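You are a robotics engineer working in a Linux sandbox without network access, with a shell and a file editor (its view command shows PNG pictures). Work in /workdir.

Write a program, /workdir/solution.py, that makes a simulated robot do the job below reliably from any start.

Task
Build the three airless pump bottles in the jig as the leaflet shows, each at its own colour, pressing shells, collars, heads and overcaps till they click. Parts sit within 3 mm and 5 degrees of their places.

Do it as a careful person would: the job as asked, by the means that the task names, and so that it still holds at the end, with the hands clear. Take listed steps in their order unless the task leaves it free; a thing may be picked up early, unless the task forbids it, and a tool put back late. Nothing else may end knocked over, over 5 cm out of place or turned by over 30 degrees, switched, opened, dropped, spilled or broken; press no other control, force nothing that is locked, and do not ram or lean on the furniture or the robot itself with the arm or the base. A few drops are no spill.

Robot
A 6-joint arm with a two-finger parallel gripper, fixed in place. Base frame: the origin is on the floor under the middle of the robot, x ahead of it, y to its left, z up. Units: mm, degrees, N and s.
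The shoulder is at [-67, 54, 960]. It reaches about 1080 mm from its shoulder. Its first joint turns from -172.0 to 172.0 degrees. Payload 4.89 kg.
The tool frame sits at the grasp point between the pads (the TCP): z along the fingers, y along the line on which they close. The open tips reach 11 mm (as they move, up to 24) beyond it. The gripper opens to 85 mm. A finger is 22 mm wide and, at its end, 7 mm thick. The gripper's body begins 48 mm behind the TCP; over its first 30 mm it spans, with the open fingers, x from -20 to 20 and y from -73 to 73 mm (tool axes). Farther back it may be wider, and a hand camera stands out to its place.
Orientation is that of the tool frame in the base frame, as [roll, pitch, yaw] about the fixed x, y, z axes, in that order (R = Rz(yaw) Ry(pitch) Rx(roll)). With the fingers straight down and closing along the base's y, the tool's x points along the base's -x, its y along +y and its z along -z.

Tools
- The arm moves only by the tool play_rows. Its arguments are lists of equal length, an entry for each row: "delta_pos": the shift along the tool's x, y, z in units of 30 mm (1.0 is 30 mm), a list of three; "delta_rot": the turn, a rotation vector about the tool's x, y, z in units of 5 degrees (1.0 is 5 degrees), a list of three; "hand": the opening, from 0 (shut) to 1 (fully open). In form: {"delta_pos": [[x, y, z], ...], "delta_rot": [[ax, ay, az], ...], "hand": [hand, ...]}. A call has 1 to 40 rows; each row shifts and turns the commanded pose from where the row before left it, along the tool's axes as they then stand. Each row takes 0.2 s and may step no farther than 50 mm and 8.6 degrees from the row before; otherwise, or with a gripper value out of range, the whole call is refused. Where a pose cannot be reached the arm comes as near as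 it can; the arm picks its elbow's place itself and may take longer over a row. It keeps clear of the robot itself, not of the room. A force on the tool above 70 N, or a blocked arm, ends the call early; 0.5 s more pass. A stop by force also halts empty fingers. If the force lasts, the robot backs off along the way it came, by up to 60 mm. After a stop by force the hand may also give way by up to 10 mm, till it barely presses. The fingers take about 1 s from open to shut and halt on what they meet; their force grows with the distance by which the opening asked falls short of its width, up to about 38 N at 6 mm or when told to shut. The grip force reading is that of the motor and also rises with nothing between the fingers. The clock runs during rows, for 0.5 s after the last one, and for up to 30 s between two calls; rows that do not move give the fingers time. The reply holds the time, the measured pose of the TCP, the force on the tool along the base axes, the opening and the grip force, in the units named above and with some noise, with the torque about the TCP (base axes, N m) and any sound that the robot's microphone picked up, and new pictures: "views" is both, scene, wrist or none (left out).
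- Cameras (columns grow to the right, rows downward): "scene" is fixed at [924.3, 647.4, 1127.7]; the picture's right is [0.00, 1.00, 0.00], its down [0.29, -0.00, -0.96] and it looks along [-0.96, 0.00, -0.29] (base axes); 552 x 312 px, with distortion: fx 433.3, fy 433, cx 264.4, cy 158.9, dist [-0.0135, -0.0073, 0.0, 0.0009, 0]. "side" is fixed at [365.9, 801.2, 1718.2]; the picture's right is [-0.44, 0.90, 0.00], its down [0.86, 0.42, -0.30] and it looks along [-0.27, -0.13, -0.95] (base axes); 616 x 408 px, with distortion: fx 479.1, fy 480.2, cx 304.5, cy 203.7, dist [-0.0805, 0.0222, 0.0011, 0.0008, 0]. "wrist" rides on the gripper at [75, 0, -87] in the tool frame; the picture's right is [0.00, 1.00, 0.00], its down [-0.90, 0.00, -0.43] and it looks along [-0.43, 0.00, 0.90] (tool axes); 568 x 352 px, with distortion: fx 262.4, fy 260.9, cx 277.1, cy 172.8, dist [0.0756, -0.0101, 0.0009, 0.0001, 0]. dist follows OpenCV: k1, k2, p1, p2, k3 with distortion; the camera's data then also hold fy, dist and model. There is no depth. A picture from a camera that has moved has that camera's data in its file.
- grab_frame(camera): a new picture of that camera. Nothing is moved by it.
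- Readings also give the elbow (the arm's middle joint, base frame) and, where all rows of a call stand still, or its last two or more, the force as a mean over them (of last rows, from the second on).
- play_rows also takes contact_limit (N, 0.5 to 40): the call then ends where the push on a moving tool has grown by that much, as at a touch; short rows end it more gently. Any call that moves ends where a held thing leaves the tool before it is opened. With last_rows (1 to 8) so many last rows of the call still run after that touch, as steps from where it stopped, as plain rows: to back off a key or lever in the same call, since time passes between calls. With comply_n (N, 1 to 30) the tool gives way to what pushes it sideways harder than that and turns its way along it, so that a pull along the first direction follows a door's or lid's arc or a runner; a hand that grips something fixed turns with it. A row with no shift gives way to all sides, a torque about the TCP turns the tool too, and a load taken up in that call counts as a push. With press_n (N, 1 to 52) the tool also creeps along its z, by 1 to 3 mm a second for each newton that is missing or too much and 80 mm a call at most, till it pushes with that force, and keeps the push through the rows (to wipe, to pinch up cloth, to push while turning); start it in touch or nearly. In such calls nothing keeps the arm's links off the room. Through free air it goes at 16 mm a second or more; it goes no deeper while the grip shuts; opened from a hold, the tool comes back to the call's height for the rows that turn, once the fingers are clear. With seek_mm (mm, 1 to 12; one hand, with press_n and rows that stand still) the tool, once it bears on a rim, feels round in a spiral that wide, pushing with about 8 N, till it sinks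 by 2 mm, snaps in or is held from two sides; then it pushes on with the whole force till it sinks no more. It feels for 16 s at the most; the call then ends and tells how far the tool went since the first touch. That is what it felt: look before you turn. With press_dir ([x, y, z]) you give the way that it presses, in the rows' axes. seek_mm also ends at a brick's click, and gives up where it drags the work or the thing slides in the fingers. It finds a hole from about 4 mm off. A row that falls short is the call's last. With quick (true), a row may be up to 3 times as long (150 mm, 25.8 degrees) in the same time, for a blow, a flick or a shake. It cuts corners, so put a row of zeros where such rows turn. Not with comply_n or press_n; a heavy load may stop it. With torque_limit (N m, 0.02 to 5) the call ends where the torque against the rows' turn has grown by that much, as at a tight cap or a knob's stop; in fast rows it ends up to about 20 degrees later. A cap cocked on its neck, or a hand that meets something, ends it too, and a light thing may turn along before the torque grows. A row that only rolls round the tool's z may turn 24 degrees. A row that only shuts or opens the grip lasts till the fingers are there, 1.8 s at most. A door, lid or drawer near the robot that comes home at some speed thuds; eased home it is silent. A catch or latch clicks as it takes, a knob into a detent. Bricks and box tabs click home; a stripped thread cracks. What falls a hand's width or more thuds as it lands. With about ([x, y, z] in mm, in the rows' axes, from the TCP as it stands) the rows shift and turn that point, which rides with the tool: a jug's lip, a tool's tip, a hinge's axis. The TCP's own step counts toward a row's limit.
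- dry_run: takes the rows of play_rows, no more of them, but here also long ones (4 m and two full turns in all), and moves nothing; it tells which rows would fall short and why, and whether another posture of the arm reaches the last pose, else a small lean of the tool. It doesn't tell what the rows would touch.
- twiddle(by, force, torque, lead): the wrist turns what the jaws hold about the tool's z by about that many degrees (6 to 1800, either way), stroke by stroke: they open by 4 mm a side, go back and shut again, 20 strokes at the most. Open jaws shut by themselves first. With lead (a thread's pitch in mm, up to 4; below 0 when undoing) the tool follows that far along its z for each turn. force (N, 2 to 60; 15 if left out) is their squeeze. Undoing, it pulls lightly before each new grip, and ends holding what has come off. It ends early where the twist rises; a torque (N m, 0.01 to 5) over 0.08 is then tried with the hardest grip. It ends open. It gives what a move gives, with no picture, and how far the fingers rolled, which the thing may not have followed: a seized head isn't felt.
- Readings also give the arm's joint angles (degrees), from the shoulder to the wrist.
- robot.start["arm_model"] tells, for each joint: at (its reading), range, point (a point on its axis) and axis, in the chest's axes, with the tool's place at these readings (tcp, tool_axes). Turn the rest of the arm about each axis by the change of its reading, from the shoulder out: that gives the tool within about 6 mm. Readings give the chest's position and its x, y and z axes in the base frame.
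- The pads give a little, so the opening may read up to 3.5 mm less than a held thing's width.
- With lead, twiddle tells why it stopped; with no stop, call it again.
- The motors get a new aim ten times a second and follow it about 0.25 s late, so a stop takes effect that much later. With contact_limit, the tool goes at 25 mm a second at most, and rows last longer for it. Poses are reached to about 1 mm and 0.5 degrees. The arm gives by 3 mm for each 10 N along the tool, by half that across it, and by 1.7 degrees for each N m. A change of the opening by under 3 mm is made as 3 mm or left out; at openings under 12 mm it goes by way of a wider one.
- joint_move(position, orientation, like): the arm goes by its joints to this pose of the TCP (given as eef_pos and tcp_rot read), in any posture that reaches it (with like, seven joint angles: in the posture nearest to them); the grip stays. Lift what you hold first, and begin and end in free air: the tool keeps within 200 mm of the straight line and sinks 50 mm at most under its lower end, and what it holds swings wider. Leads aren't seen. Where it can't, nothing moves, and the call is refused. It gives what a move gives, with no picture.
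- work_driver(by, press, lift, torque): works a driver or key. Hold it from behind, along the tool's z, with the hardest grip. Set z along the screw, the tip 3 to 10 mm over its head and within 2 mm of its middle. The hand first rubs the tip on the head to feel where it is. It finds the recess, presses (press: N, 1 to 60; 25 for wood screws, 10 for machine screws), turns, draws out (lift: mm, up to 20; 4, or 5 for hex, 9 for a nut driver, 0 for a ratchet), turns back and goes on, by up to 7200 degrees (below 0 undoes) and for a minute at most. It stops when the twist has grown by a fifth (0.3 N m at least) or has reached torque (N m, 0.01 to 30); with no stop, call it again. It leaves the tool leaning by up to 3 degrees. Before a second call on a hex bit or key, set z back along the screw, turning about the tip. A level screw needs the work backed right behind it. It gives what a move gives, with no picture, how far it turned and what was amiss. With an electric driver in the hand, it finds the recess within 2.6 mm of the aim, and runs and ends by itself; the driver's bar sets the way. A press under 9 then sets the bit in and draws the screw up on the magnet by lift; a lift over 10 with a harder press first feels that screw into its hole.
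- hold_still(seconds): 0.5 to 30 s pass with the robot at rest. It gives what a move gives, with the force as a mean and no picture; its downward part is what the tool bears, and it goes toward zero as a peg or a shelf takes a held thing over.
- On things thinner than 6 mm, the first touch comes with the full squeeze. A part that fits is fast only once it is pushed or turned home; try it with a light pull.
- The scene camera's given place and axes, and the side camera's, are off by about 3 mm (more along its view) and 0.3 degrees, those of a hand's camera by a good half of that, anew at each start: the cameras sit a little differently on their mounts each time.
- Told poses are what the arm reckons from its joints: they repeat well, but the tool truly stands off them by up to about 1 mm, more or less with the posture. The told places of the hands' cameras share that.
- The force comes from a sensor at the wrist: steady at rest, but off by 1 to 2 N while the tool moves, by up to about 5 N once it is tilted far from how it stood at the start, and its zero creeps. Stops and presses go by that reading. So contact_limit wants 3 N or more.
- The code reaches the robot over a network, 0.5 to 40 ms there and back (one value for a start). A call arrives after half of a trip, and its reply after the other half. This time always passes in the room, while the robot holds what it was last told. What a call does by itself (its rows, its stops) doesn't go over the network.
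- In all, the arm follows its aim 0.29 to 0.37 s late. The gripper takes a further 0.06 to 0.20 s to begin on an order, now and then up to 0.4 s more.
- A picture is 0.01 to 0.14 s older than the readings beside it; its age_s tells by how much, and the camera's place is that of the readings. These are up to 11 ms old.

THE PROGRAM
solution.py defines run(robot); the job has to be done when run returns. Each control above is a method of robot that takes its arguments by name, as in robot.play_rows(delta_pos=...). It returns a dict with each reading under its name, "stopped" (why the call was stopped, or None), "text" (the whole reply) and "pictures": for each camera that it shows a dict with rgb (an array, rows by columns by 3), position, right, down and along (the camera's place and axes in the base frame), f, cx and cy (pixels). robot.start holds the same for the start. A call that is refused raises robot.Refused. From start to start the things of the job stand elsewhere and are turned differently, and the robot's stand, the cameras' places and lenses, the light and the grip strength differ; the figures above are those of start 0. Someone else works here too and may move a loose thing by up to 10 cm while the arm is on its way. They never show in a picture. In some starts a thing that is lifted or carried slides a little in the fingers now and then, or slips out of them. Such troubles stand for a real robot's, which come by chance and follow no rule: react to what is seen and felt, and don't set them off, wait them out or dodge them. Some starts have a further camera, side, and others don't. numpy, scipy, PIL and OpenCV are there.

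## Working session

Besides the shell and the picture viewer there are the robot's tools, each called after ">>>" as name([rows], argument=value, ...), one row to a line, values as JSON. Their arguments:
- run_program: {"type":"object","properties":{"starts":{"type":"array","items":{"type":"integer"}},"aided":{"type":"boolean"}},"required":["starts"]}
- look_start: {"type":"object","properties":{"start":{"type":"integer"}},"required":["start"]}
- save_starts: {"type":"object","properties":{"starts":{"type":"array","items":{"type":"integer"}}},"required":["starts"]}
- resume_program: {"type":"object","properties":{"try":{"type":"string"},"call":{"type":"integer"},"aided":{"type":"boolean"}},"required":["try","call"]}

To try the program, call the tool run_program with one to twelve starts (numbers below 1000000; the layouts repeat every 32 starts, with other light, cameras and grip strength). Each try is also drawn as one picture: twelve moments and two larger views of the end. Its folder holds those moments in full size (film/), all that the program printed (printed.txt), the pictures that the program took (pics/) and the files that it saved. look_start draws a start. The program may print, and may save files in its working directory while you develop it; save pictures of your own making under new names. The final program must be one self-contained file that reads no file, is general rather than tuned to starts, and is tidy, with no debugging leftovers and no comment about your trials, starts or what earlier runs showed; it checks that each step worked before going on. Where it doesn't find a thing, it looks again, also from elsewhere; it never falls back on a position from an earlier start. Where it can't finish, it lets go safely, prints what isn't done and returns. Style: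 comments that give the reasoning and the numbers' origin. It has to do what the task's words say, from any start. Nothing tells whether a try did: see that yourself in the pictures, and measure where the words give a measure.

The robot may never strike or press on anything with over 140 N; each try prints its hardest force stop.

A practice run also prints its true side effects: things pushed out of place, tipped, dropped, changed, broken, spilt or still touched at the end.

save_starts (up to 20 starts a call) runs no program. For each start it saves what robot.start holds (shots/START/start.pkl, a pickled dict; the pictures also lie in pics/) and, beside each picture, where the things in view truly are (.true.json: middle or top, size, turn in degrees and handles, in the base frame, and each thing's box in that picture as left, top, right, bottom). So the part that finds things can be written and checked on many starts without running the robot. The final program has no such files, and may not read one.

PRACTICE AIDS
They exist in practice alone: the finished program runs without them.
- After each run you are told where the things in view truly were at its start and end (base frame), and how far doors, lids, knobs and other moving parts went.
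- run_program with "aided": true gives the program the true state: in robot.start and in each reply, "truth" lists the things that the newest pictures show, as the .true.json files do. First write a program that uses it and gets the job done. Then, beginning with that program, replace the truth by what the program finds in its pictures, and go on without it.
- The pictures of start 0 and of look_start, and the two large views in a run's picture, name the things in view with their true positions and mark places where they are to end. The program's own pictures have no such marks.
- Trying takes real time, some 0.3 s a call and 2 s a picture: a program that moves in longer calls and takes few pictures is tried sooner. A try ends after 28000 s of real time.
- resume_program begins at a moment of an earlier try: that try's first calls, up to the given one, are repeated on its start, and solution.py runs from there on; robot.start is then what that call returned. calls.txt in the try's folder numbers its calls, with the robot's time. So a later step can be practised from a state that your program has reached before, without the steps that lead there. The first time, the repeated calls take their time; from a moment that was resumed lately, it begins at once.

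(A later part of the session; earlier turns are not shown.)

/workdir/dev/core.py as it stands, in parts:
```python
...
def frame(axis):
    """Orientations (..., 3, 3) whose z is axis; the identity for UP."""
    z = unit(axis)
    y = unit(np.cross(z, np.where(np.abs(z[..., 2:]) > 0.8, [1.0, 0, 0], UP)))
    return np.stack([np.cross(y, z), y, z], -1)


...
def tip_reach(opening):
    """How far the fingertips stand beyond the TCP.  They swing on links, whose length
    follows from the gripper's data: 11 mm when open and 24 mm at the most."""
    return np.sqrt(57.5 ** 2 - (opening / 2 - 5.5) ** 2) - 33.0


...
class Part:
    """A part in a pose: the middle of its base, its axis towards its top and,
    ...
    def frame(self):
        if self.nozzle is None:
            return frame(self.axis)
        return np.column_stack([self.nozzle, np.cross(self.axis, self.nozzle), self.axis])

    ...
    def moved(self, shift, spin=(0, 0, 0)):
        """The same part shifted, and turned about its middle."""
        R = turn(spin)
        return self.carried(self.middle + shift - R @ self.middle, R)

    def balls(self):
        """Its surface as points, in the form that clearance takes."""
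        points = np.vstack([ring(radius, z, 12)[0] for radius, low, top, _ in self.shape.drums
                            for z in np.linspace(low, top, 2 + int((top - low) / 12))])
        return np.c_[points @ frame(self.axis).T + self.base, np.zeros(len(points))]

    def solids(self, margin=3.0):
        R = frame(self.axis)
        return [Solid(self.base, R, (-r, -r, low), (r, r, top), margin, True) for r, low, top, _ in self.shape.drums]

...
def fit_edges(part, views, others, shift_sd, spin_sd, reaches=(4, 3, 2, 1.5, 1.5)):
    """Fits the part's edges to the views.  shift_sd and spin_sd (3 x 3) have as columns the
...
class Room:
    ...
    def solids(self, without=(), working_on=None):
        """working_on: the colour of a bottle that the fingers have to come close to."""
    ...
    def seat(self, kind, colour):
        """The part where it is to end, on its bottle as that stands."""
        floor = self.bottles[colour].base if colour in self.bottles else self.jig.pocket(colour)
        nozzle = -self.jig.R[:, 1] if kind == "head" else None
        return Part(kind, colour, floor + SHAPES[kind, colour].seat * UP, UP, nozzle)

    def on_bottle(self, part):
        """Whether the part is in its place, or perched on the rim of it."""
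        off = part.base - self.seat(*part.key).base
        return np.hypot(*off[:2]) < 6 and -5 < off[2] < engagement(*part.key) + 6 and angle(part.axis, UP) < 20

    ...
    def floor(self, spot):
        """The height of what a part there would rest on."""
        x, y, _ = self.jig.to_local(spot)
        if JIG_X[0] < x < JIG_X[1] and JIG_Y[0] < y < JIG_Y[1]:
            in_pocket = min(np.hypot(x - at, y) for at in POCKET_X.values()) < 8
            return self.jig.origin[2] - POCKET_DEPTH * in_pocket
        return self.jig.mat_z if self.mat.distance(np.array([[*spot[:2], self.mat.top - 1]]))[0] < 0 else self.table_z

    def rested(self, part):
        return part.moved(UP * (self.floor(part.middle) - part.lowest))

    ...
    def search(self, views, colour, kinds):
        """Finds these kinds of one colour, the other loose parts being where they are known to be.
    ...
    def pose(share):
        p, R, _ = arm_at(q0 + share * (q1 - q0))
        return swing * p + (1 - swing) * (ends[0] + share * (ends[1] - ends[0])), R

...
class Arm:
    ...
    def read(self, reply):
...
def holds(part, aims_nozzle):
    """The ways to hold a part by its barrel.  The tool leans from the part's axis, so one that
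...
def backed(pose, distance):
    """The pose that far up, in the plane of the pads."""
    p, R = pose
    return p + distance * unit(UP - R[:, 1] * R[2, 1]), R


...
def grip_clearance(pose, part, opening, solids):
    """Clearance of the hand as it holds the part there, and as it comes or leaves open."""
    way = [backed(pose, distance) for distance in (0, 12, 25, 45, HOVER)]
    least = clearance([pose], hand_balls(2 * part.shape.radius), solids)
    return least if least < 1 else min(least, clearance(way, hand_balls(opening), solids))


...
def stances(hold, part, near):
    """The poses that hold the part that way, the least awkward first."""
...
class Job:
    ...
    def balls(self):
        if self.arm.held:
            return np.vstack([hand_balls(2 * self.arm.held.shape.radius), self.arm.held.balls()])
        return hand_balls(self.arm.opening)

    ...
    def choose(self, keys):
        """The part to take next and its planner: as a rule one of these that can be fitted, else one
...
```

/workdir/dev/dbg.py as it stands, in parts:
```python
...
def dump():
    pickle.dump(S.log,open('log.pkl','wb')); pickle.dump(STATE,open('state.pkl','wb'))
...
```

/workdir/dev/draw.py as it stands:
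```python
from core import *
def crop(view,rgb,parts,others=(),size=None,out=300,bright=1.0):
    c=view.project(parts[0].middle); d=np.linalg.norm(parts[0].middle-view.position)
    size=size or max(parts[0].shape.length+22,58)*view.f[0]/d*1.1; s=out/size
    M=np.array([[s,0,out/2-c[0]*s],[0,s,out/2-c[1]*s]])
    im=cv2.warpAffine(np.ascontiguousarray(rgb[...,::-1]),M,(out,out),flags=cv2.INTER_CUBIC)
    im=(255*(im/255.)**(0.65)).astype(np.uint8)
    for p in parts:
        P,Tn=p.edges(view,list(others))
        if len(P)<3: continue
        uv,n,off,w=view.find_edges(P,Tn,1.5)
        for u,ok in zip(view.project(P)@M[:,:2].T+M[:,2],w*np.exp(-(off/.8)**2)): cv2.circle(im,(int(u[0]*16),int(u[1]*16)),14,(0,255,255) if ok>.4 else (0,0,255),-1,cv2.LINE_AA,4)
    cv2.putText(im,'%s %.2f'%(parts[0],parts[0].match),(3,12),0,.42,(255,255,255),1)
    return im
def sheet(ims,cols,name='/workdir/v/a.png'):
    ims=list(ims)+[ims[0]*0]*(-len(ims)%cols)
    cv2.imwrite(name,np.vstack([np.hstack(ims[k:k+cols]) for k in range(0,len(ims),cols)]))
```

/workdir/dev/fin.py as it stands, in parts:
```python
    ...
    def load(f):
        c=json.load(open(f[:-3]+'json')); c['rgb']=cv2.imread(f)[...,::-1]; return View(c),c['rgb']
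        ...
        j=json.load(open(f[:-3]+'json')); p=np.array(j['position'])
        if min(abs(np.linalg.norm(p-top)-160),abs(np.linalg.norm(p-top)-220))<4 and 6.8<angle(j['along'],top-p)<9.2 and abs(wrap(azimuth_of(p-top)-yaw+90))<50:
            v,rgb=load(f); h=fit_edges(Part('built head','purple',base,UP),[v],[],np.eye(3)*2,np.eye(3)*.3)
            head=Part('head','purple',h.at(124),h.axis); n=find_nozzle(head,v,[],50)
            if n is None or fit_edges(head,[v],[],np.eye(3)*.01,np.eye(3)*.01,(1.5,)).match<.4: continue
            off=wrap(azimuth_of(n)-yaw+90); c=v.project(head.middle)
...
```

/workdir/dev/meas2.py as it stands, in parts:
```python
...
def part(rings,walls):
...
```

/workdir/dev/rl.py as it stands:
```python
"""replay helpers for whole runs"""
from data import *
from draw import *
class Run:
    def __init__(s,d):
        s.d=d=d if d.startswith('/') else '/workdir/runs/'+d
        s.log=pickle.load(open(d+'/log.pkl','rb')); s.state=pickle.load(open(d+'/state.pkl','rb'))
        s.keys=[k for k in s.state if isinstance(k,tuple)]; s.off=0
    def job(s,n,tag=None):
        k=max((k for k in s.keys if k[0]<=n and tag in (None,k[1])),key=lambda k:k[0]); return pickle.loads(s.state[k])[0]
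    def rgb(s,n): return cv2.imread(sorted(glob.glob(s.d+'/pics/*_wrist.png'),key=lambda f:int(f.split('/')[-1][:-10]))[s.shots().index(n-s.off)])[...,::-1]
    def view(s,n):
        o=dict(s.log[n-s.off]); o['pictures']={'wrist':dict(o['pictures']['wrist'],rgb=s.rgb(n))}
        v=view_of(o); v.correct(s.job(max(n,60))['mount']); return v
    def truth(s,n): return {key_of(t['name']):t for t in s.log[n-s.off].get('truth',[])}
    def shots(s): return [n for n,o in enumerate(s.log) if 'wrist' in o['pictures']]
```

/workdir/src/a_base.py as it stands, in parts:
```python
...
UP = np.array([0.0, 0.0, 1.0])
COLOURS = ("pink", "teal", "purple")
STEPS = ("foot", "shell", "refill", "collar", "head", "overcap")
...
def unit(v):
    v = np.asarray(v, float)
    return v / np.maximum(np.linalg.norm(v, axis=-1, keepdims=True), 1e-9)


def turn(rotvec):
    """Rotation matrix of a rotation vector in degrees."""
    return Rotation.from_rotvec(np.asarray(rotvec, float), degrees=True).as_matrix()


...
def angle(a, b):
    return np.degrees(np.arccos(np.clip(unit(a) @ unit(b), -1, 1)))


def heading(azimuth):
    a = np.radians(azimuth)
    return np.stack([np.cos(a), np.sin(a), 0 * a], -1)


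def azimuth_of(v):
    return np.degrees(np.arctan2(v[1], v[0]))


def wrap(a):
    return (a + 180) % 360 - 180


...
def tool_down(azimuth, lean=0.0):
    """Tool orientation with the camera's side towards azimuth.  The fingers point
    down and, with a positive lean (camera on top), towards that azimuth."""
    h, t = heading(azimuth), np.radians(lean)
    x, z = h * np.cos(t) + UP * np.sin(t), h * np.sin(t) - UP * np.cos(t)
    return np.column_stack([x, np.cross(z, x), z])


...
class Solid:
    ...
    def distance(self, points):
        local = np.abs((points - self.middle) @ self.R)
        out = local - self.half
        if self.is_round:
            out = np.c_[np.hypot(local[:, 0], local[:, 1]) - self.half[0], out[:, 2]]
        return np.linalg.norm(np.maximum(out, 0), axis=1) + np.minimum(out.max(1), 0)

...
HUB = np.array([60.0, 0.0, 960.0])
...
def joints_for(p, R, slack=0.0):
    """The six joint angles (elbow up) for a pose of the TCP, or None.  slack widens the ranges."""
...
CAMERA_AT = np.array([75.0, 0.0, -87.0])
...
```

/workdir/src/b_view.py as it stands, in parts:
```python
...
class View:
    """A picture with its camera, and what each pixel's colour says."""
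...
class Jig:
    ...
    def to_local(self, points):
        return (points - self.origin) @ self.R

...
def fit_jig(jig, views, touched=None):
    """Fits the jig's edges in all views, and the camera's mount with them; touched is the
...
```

View /workdir/v/a.png

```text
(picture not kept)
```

```bash
cd /workdir; python3 - <<'E'
s=open('dev/fin.py').read()
s=s.replace("""<5 and angle(j['along'],top-p)<11:""","""<4 and 6.8<angle(j['along'],top-p)<9.2 and abs(wrap(azimuth_of(p-top)-yaw+90))<50:""")
s=s.replace("if n is None: continue","if n is None or fit_edges(head,[v],[],np.eye(3)*.01,np.eye(3)*.01,(1.5,)).match<.4: continue")
open('dev/fin.py','w').write(s)
E
python3 dev/fin.py "[('022_start%d'%s,a,b) for s,a,b in [(1001,(476,503),(636,502)),(3039,(475,702),(636,702)),(4044,(17,727),(130,840)),(5053,(476,703),(636,702)),(6066,(52,762),(165,875)),(7075,(17,727),(130,840)),(8080,(753,375),(753,215)),(9089,(656,-409),(543,-522)),(10106,(475,603),(636,603)),(11115,(753,-325),(753,-485)),(12128,(-19,762),(94,876))]]"
```

```text
022_start1001 bottle match 0.69 overcap off seat -0.1 nozzle off -1.1
022_start3039 bottle match 0.70 overcap off seat -0.5 nozzle off 0.8
022_start4044 bottle match 0.67 overcap off seat -0.3 nozzle off 0.0
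022_start5053 bottle match 0.66 overcap off seat 0.1 nozzle off -1.2
022_start6066 bottle match 0.67 overcap off seat -0.2 nozzle off -0.1
022_start7075 bottle match 0.66 overcap off seat -0.1 nozzle off 0.1
022_start8080 bottle match 0.70 overcap off seat -0.0 nozzle off 0.2
022_start9089 bottle match 0.73 overcap off seat -0.2 nozzle off 0.7
022_start10106 bottle match 0.77 overcap off seat -0.2 nozzle off -0.0
022_start11115 bottle match 0.72 overcap off seat -0.3 nozzle off 0.3
022_start12128 bottle match 0.69 overcap off seat -0.1 nozzle off -0.4
```

View /workdir/v/a.png

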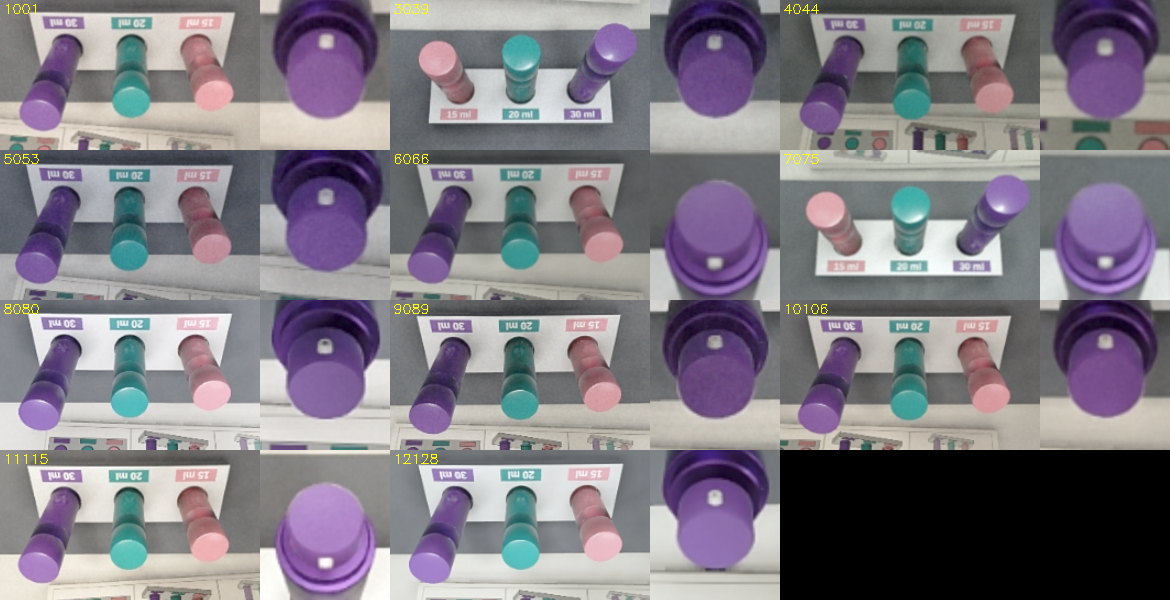

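```bash
cd /workdir/dev; cat > t_far.py <<'E'
from rl import *
import json
r=Run('019_start70'); j=r.job(397,'advance'); room=j['room']; room.handled=set(); room.tumbled={('refill','teal')}
d='/workdir/runs/022_start2022/pics/'
views=[]
for n in (373,375,377,379,382,384,386,388,390):
    c=json.load(open(d+'%d_wrist.json'%n)); c['rgb']=cv2.imread(d+'%d_wrist.png'%n)[...,::-1]
    ax=np.array([c['right'],c['down'],c['along']]); A=np.array([[0,1,0],[-.903,0,-.43],[-.43,0,.903]]); R=ax.T@A
    views.append(View(c,(np.array(c['position'])-R@CAMERA_AT,R,85)))
jig,m,sh=fit_jig(room.jig,views,768.); print(jig.origin,m,sh)
room.loose={}
for c in COLOURS: room.search(views,c,STEPS[2:])
for p in room.loose.values(): print(p,p.middle,p.axis,round(p.match,2))
pickle.dump(room,open('far.pkl','wb'))
print(room.clutter[0].middle,room.clutter[0].half,room.mat.middle,room.mat.half)
E
python3 t_far.py
cat > t_far2.py <<'E'
from rl import *
room=pickle.load(open('far.pkl','rb')); p=room.loose['refill','teal']; near=np.array([40,60,50,90,110,0.])
print(np.linalg.norm((p.middle-HUB)[:2]),azimuth_of(p.middle-HUB),azimuth_of(p.axis))
n=0
for h in holds(p,False):
    st=stances(h,p,near)
    for s in st:
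        n+=1
        print(h.lean,h.part.base.round(),round(angle(s.pose[1][:,2],-UP)),round(azimuth_of(s.pose[1][:,2])),round(s.cost,1),round(grip_clearance(s.pose,p,36,room.solids([p.key])),1)) if n<20 else None
print(n)
# any pose at all that reaches it?
for tilt in range(0,75,8):
    ok=[]
    for az in range(0,360,15):
        for roll in range(0,360,15):
            R=tool_down(az,tilt)@turn([0,0,roll])
            q=joints_for(p.middle-15*R[:,2],R)
            if q is not None: ok.append((az,round(q[2])))
    print(tilt,sorted(set(ok))[:12])
E
python3 t_far2.py
```

```text
[554.9 701.3 768. ] [-0.4  1.4  1.9 -0.1 -0.1 -0. ] 0.8907543756786921
pink overcap [364.7 593.3 763.8] [ 0. -0.  1.] 0.83
pink head [610.7 611.1 756.4] [-0. -0.  1.] 0.8
pink collar [668.9 517.1 763.1] [-0.  0.  1.] 0.77
pink refill [454.5 521.4 773.8] [-0. -0.  1.] 0.74
teal collar [420.8 596.3 763. ] [ 0. -0.  1.] 0.73
teal overcap [754.8 590.1 763.5] [-0. -0.  1.] 0.81
teal head [511.8 568.4 756.2] [-0. -0.  1.] 0.73
teal refill [722.1 772.2 761.8] [-0.8  0.7 -0. ] 0.62
purple collar [696.7 594.2 762.9] [-0. -0.  1.] 0.72
purple overcap [265.9 603.4 763.6] [ 0. -0.  1.] 0.81
purple head [744.8 517.  756.3] [-0. -0.  1.] 0.84
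purple refill [193.8 605.5 789.8] [ 0. -0.  1.] 0.75
[562.8 997.8 841.8] [220.  70. 155.] [554.9 630.3 733.1] [440. 172.  15.]
1017.1984569477279 49.39307158604309 139.0062752785731
0
0 []
8 []
16 []
24 []
32 [(30, 27), (45, 31), (60, 31), (75, 25)]
40 [(15, 26), (30, 36), (45, 40), (60, 40), (75, 35), (90, 24)]
48 [(15, 30), (30, 40), (45, 45), (60, 45), (75, 40), (90, 30)]
56 [(15, 31), (30, 42), (45, 47), (60, 47), (75, 42), (90, 32)]
64 [(15, 27), (30, 40), (45, 46), (60, 46), (75, 40), (90, 29)]
72 [(15, 17), (30, 36), (45, 42), (60, 42), (75, 34), (90, 18)]
```

```bash
cd /workdir/dev; cat > t_drop.py <<'E'
from rl import *
import re
N=0
for d in sorted(glob.glob('/workdir/runs/01[4-9]_*')+glob.glob('/workdir/runs/021_*')):
    try: r=Run(d); tr=open(d+'/trace.txt').read().split('\n')
    except Exception: continue
    if int(tr[0].split()[0])>100: continue
    N+=1
    for l in tr:
        m=re.search(r'TROUBLE the (\w+) (\w+) slipped out',l)
        if not m: continue
        n=int(l.split()[0]); key=(m[2],m[1]); o=r.log[n]
        before=[r.truth(s).get(key) for s in r.shots() if s<n][-1]; after=[t for s in r.shots() if n<s<n+25 for t in [r.truth(s).get(key)] if t]
        if not after or not before: print(d[-11:],key,'?'); continue
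        a=after[-1]; jig=r.job(n)['room'].jig
        print(d[-11:],n,*key,'from',jig.to_local(np.array(before['centre'])).round(),'tcp',jig.to_local(np.array(o['eef_pos'])).round(),'to',jig.to_local(np.array(a['centre'])).round(),'tilt',a['tilt'])
print(N)
E
python3 t_drop.py
```

```text
016_start36 300 refill pink from [44. 71.  9.] tcp [ 12.  50. 140.] to [39. 68.  9.] tilt 0
016_start57 407 refill purple from [-321.   20.   -7.] tcp [-95.  -2. 147.] to [-114.  128.  -15.] tilt 90
018_start70 575 collar teal from [-134. -105.   -1.] tcp [-59. -47. 103.] to [ 10. -62.  -2.] tilt 90
018_start71 46 foot pink from [ -60. -184.   -8.] tcp [-74. -59.  69.] to [ -64. -146.   -8.] tilt 0
018_start71 520 collar teal from [-134. -152.   -0.] tcp [-46. -53. 111.] to [-112. -117.   -0.] tilt 0
018_start71 900 overcap pink from [-224. -146.   -4.] tcp [-143.  -63.  137.] to [-113.  -93.   -4.] tilt 180
019_start70 653 collar purple from [ 142. -107.   -1.] tcp [123. -80. 109.] to [ 186. -159.   -4.] tilt 142
021_start85 558 collar purple from [ 88. -87.  -1.] tcp [ 85. -46. 138.] to [ 74. -56.   1.] tilt 80
021_start87 178 shell teal from [-166.   -7.   -2.] tcp [-136.  -14.  123.] to [-152.   -3.   -2.] tilt 90
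021_start87 ('head', 'purple') ?
021_start90 459 collar pink from [ 114. -184.   -1.] tcp [  55. -128.   81.] to [ 114. -184.   -1.] tilt 0
37
```

```bash
cd /workdir/dev; cat > mc_make.py <<'E'
from rl import *
rng=np.random.default_rng(1); cases=[]; seen=set()
for d in sorted(glob.glob('/workdir/runs/01[689]_*')+glob.glob('/workdir/runs/021_*'))[::-1]:
    lay=int(d.split('start')[1])%32
    if lay in seen: continue
    seen.add(lay); r=Run(d); ks=[k for k in r.keys if k[1]=='advance']; got=0
    while got<10:
        j=pickle.loads(r.state[ks[rng.integers(len(ks))]])[0]; room=j['room']; room.handled=set()
        step=min(j['done'].values()); keys=[(STEPS[step],c) for c in COLOURS if j['done'][c]==step and (STEPS[step],c) in room.loose]
        if not keys: continue
        key=keys[rng.integers(len(keys))]; old=room.loose[key]
        if room.on_bottle(old) or any(room.on_bottle(p) for p in room.loose.values()): continue
        at=old.middle+rng.uniform(0,.6)*(room.seat(*key).middle-old.middle)+rng.normal(0,50,3)
        u=rng.uniform(); h=heading(rng.uniform(0,360))
        ax=h if u<.75 or key[0] in('refill',) else (-UP if key[0]!='collar' else unit(h*.78-UP))
        p=room.rested(Part(*key,at-old.shape.length/2*ax,ax))
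        if key[0]=='head': p.nozzle=None
        pts=p.moved(UP).balls()[:,:3]
        if min(s.distance(pts).min() for s in room.solids([key]))<0: continue
        if len({room.floor(x) for x in (p.base,p.top,p.middle)})>1 or room.floor(p.middle)>760: continue
        room.loose[key]=p; cases.append((d[-11:],key,room,j['done'])); got+=1
pickle.dump(cases,open('mc.pkl','wb')); print(len(cases),len(seen))
E
python3 mc_make.py
cat > mc_run.py <<'E'
from rl import *
import time,copy
cases=pickle.load(open('mc.pkl','rb')); part_,of=int(sys.argv[1]),int(sys.argv[2])
only=eval(sys.argv[3]) if len(sys.argv)>3 else range(len(cases))
class J(Job):
    joints=None
    def __init__(s,room): s.room=room; s.rounds=collections.Counter({k:3 for k in room.loose})
for i in list(only)[part_::of]:
    d,key,room,done=cases[i]; j=J(room); p0=room.loose[key]; t0=time.time(); steps=[]
    J.joints=joints_for(HUB+heading(azimuth_of(room.jig.origin-HUB))*600,tool_down(azimuth_of(room.jig.origin-HUB)+180))
    for k in range(5):
        try: part,planner=j.choose([key])
        except Trouble:
            steps.append('none')
            if steps.count('none')>1: break
            continue
        nm=getattr(planner,'__name__','aside')[5:] or 'aside'; steps.append(nm)
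        if planner is plan_fitting: break
        m=planner(room,part,j.joints); g=m.put.part
        if 5<angle(g.axis,UP)<45: g=room.rested(Part(*g.key,g.base,UP))
        room.loose[part.key]=g
    print(i,'OK' if steps[-1]=='fitting' else 'FAIL',d,*key,room.jig.to_local(p0.middle).round(),'reach %.0f'%np.linalg.norm((p0.middle-HUB)[:2]),'tilt %.0f az %.0f'%(angle(p0.axis,UP),wrap(azimuth_of(p0.axis)-azimuth_of(p0.middle-HUB))),','.join(steps),'%.0fs'%(time.time()-t0),flush=True)
E
export OMP_NUM_THREADS=1 OPENBLAS_NUM_THREADS=1; (python3 mc_run.py 0 2 > mc0.txt 2>&1 & python3 mc_run.py 1 2 > mc1.txt 2>&1; wait); cat mc0.txt mc1.txt | awk '{print $2}' | sort | uniq -c
```

```text
310 31
Still running in the background as job /tmp/bash_jobs.1000/7706d164c3e9 (pid 8576).
```

```bash
cd /workdir/dev; cat mc0.txt mc1.txt | wc -l; cat mc0.txt mc1.txt | awk '{print $2,$(NF-1)}' | sort | uniq -c | sort -rn | head -20; cat mc0.txt mc1.txt | grep FAIL | sed 's/  */ /g' | sort -n | cut -c1-130
```

```text
277
    144 OK parking,fitting
    121 OK fitting
      4 OK dragging,parking,fitting
      3 OK dragging,fitting
      3 FAIL none,none
      2 OK aside,parking,fitting
97 FAIL 019_start81 refill purple [-56. 48. -6.] reach 854 tilt 90 az 63 none,none 19s
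155 FAIL 019_start70 collar purple [144. 21. -2.] reach 966 tilt 90 az 108 none,none 8s
270 FAIL 016_start48 head teal [-58. 118. -20.] reach 884 tilt 180 az -24 none,none 7s
```

```bash
cd /workdir/dev; sleep 100; cat mc0.txt mc1.txt | wc -l; cat mc0.txt mc1.txt | grep -c FAIL; cat > t_far3.py <<'E'
from rl import *
import core
cases=pickle.load(open('mc.pkl','rb'))
rooms=[(pickle.load(open('far.pkl','rb')),('refill','teal'))]+[(cases[i][2],cases[i][1]) for i in (155,97,270)]
near=np.array([40,60,50,90,110,0.])
for room,key in rooms:
    p=room.loose[key]; solids=room.solids([key]); r=p.shape.radius; tip=tip_reach(2*r); best=[]
    for t in room.clutter: t.margin=2.
    for lean in (0,8,-8,15,-15,25,-25,*range(35,146,10),*range(-35,-146,-10)):
        axis=np.array([np.sin(np.radians(lean)),0,-np.cos(np.radians(lean))])
        for station in np.arange(3,p.shape.barrel,6.):
            for depth in (3,1.5):
                held=Part(*key,(tip-depth)*UP-station*axis,axis)
                Rs=p.frame@Rotation.from_euler('z',np.arange(0,360,5),degrees=True).as_matrix()@tool_down(0,lean)
                for R in Rs[(np.abs(Rs[:,2,1])<.72)&(Rs[:,2,2]<-.37)]:
                    pose=(p.base-R@held.base,R)
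                    if joints_for(*backed(pose,70),slack=-3) is None: continue
                    c=grip_clearance(pose,p,2*r+6,solids); best.append((round(c,1),lean,station,depth,round(R[2,1],2),round(angle(R[:,2],-UP)),round(azimuth_of(R[:,2]))))
    print(key,len(best),[tuple(map(float,b)) for b in sorted(best)[::-1][:4]])
E
python3 t_far3.py
```

```text
300
4
('refill', 'teal') 2084 [(1.7, 95.0, 15.0, 1.5, 0.42, 25.0, 61.0), (1.7, 95.0, 9.0, 1.5, 0.42, 25.0, 61.0), (1.7, 95.0, 3.0, 1.5, 0.42, 25.0, 61.0), (1.7, -95.0, 15.0, 1.5, -0.42, 25.0, 61.0)]
('collar', 'purple') 1276 [(3.0, -105.0, 9.0, 3.0, -0.34, 25.0, 105.0), (3.0, -105.0, 9.0, 1.5, -0.34, 25.0, 105.0), (3.0, -105.0, 3.0, 3.0, -0.34, 25.0, 105.0), (3.0, -105.0, 3.0, 1.5, -0.34, 25.0, 105.0)]
('refill', 'purple') 6934 [(-2.6, 95.0, 9.0, 1.5, -0.17, 11.0, -161.0), (-2.6, 95.0, 3.0, 1.5, -0.17, 11.0, -161.0), (-2.6, -95.0, 9.0, 1.5, 0.17, 11.0, -161.0), (-2.6, -95.0, 3.0, 1.5, 0.17, 11.0, -161.0)]
('head', 'teal') 1598 [(0.4, 145.0, 3.0, 1.5, 0.0, 35.0, -35.0), (0.4, -145.0, 3.0, 1.5, 0.0, 35.0, -35.0), (0.1, 145.0, 3.0, 3.0, 0.0, 35.0, -35.0), (0.1, 145.0, 3.0, 3.0, 0.0, 35.0, -40.0)]
```

```bash
cd /workdir; cmp solution.py dev/final_v1.py && echo same; wc -l solution.py; ls; ls -d tries/022* 2>/dev/null || ls -d */022* ; cat /tmp/bash_jobs.*/7706d164c3e9/stdout | tail -20
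```

```text
same
1949 solution.py
dev
pics
runs
shots
solution.py
src
start0
v
runs/022_start1001
runs/022_start10106
runs/022_start11115
runs/022_start12128
runs/022_start2022
runs/022_start3039
runs/022_start4044
runs/022_start5053
runs/022_start6066
runs/022_start7075
runs/022_start8080
runs/022_start9089
310 31
```

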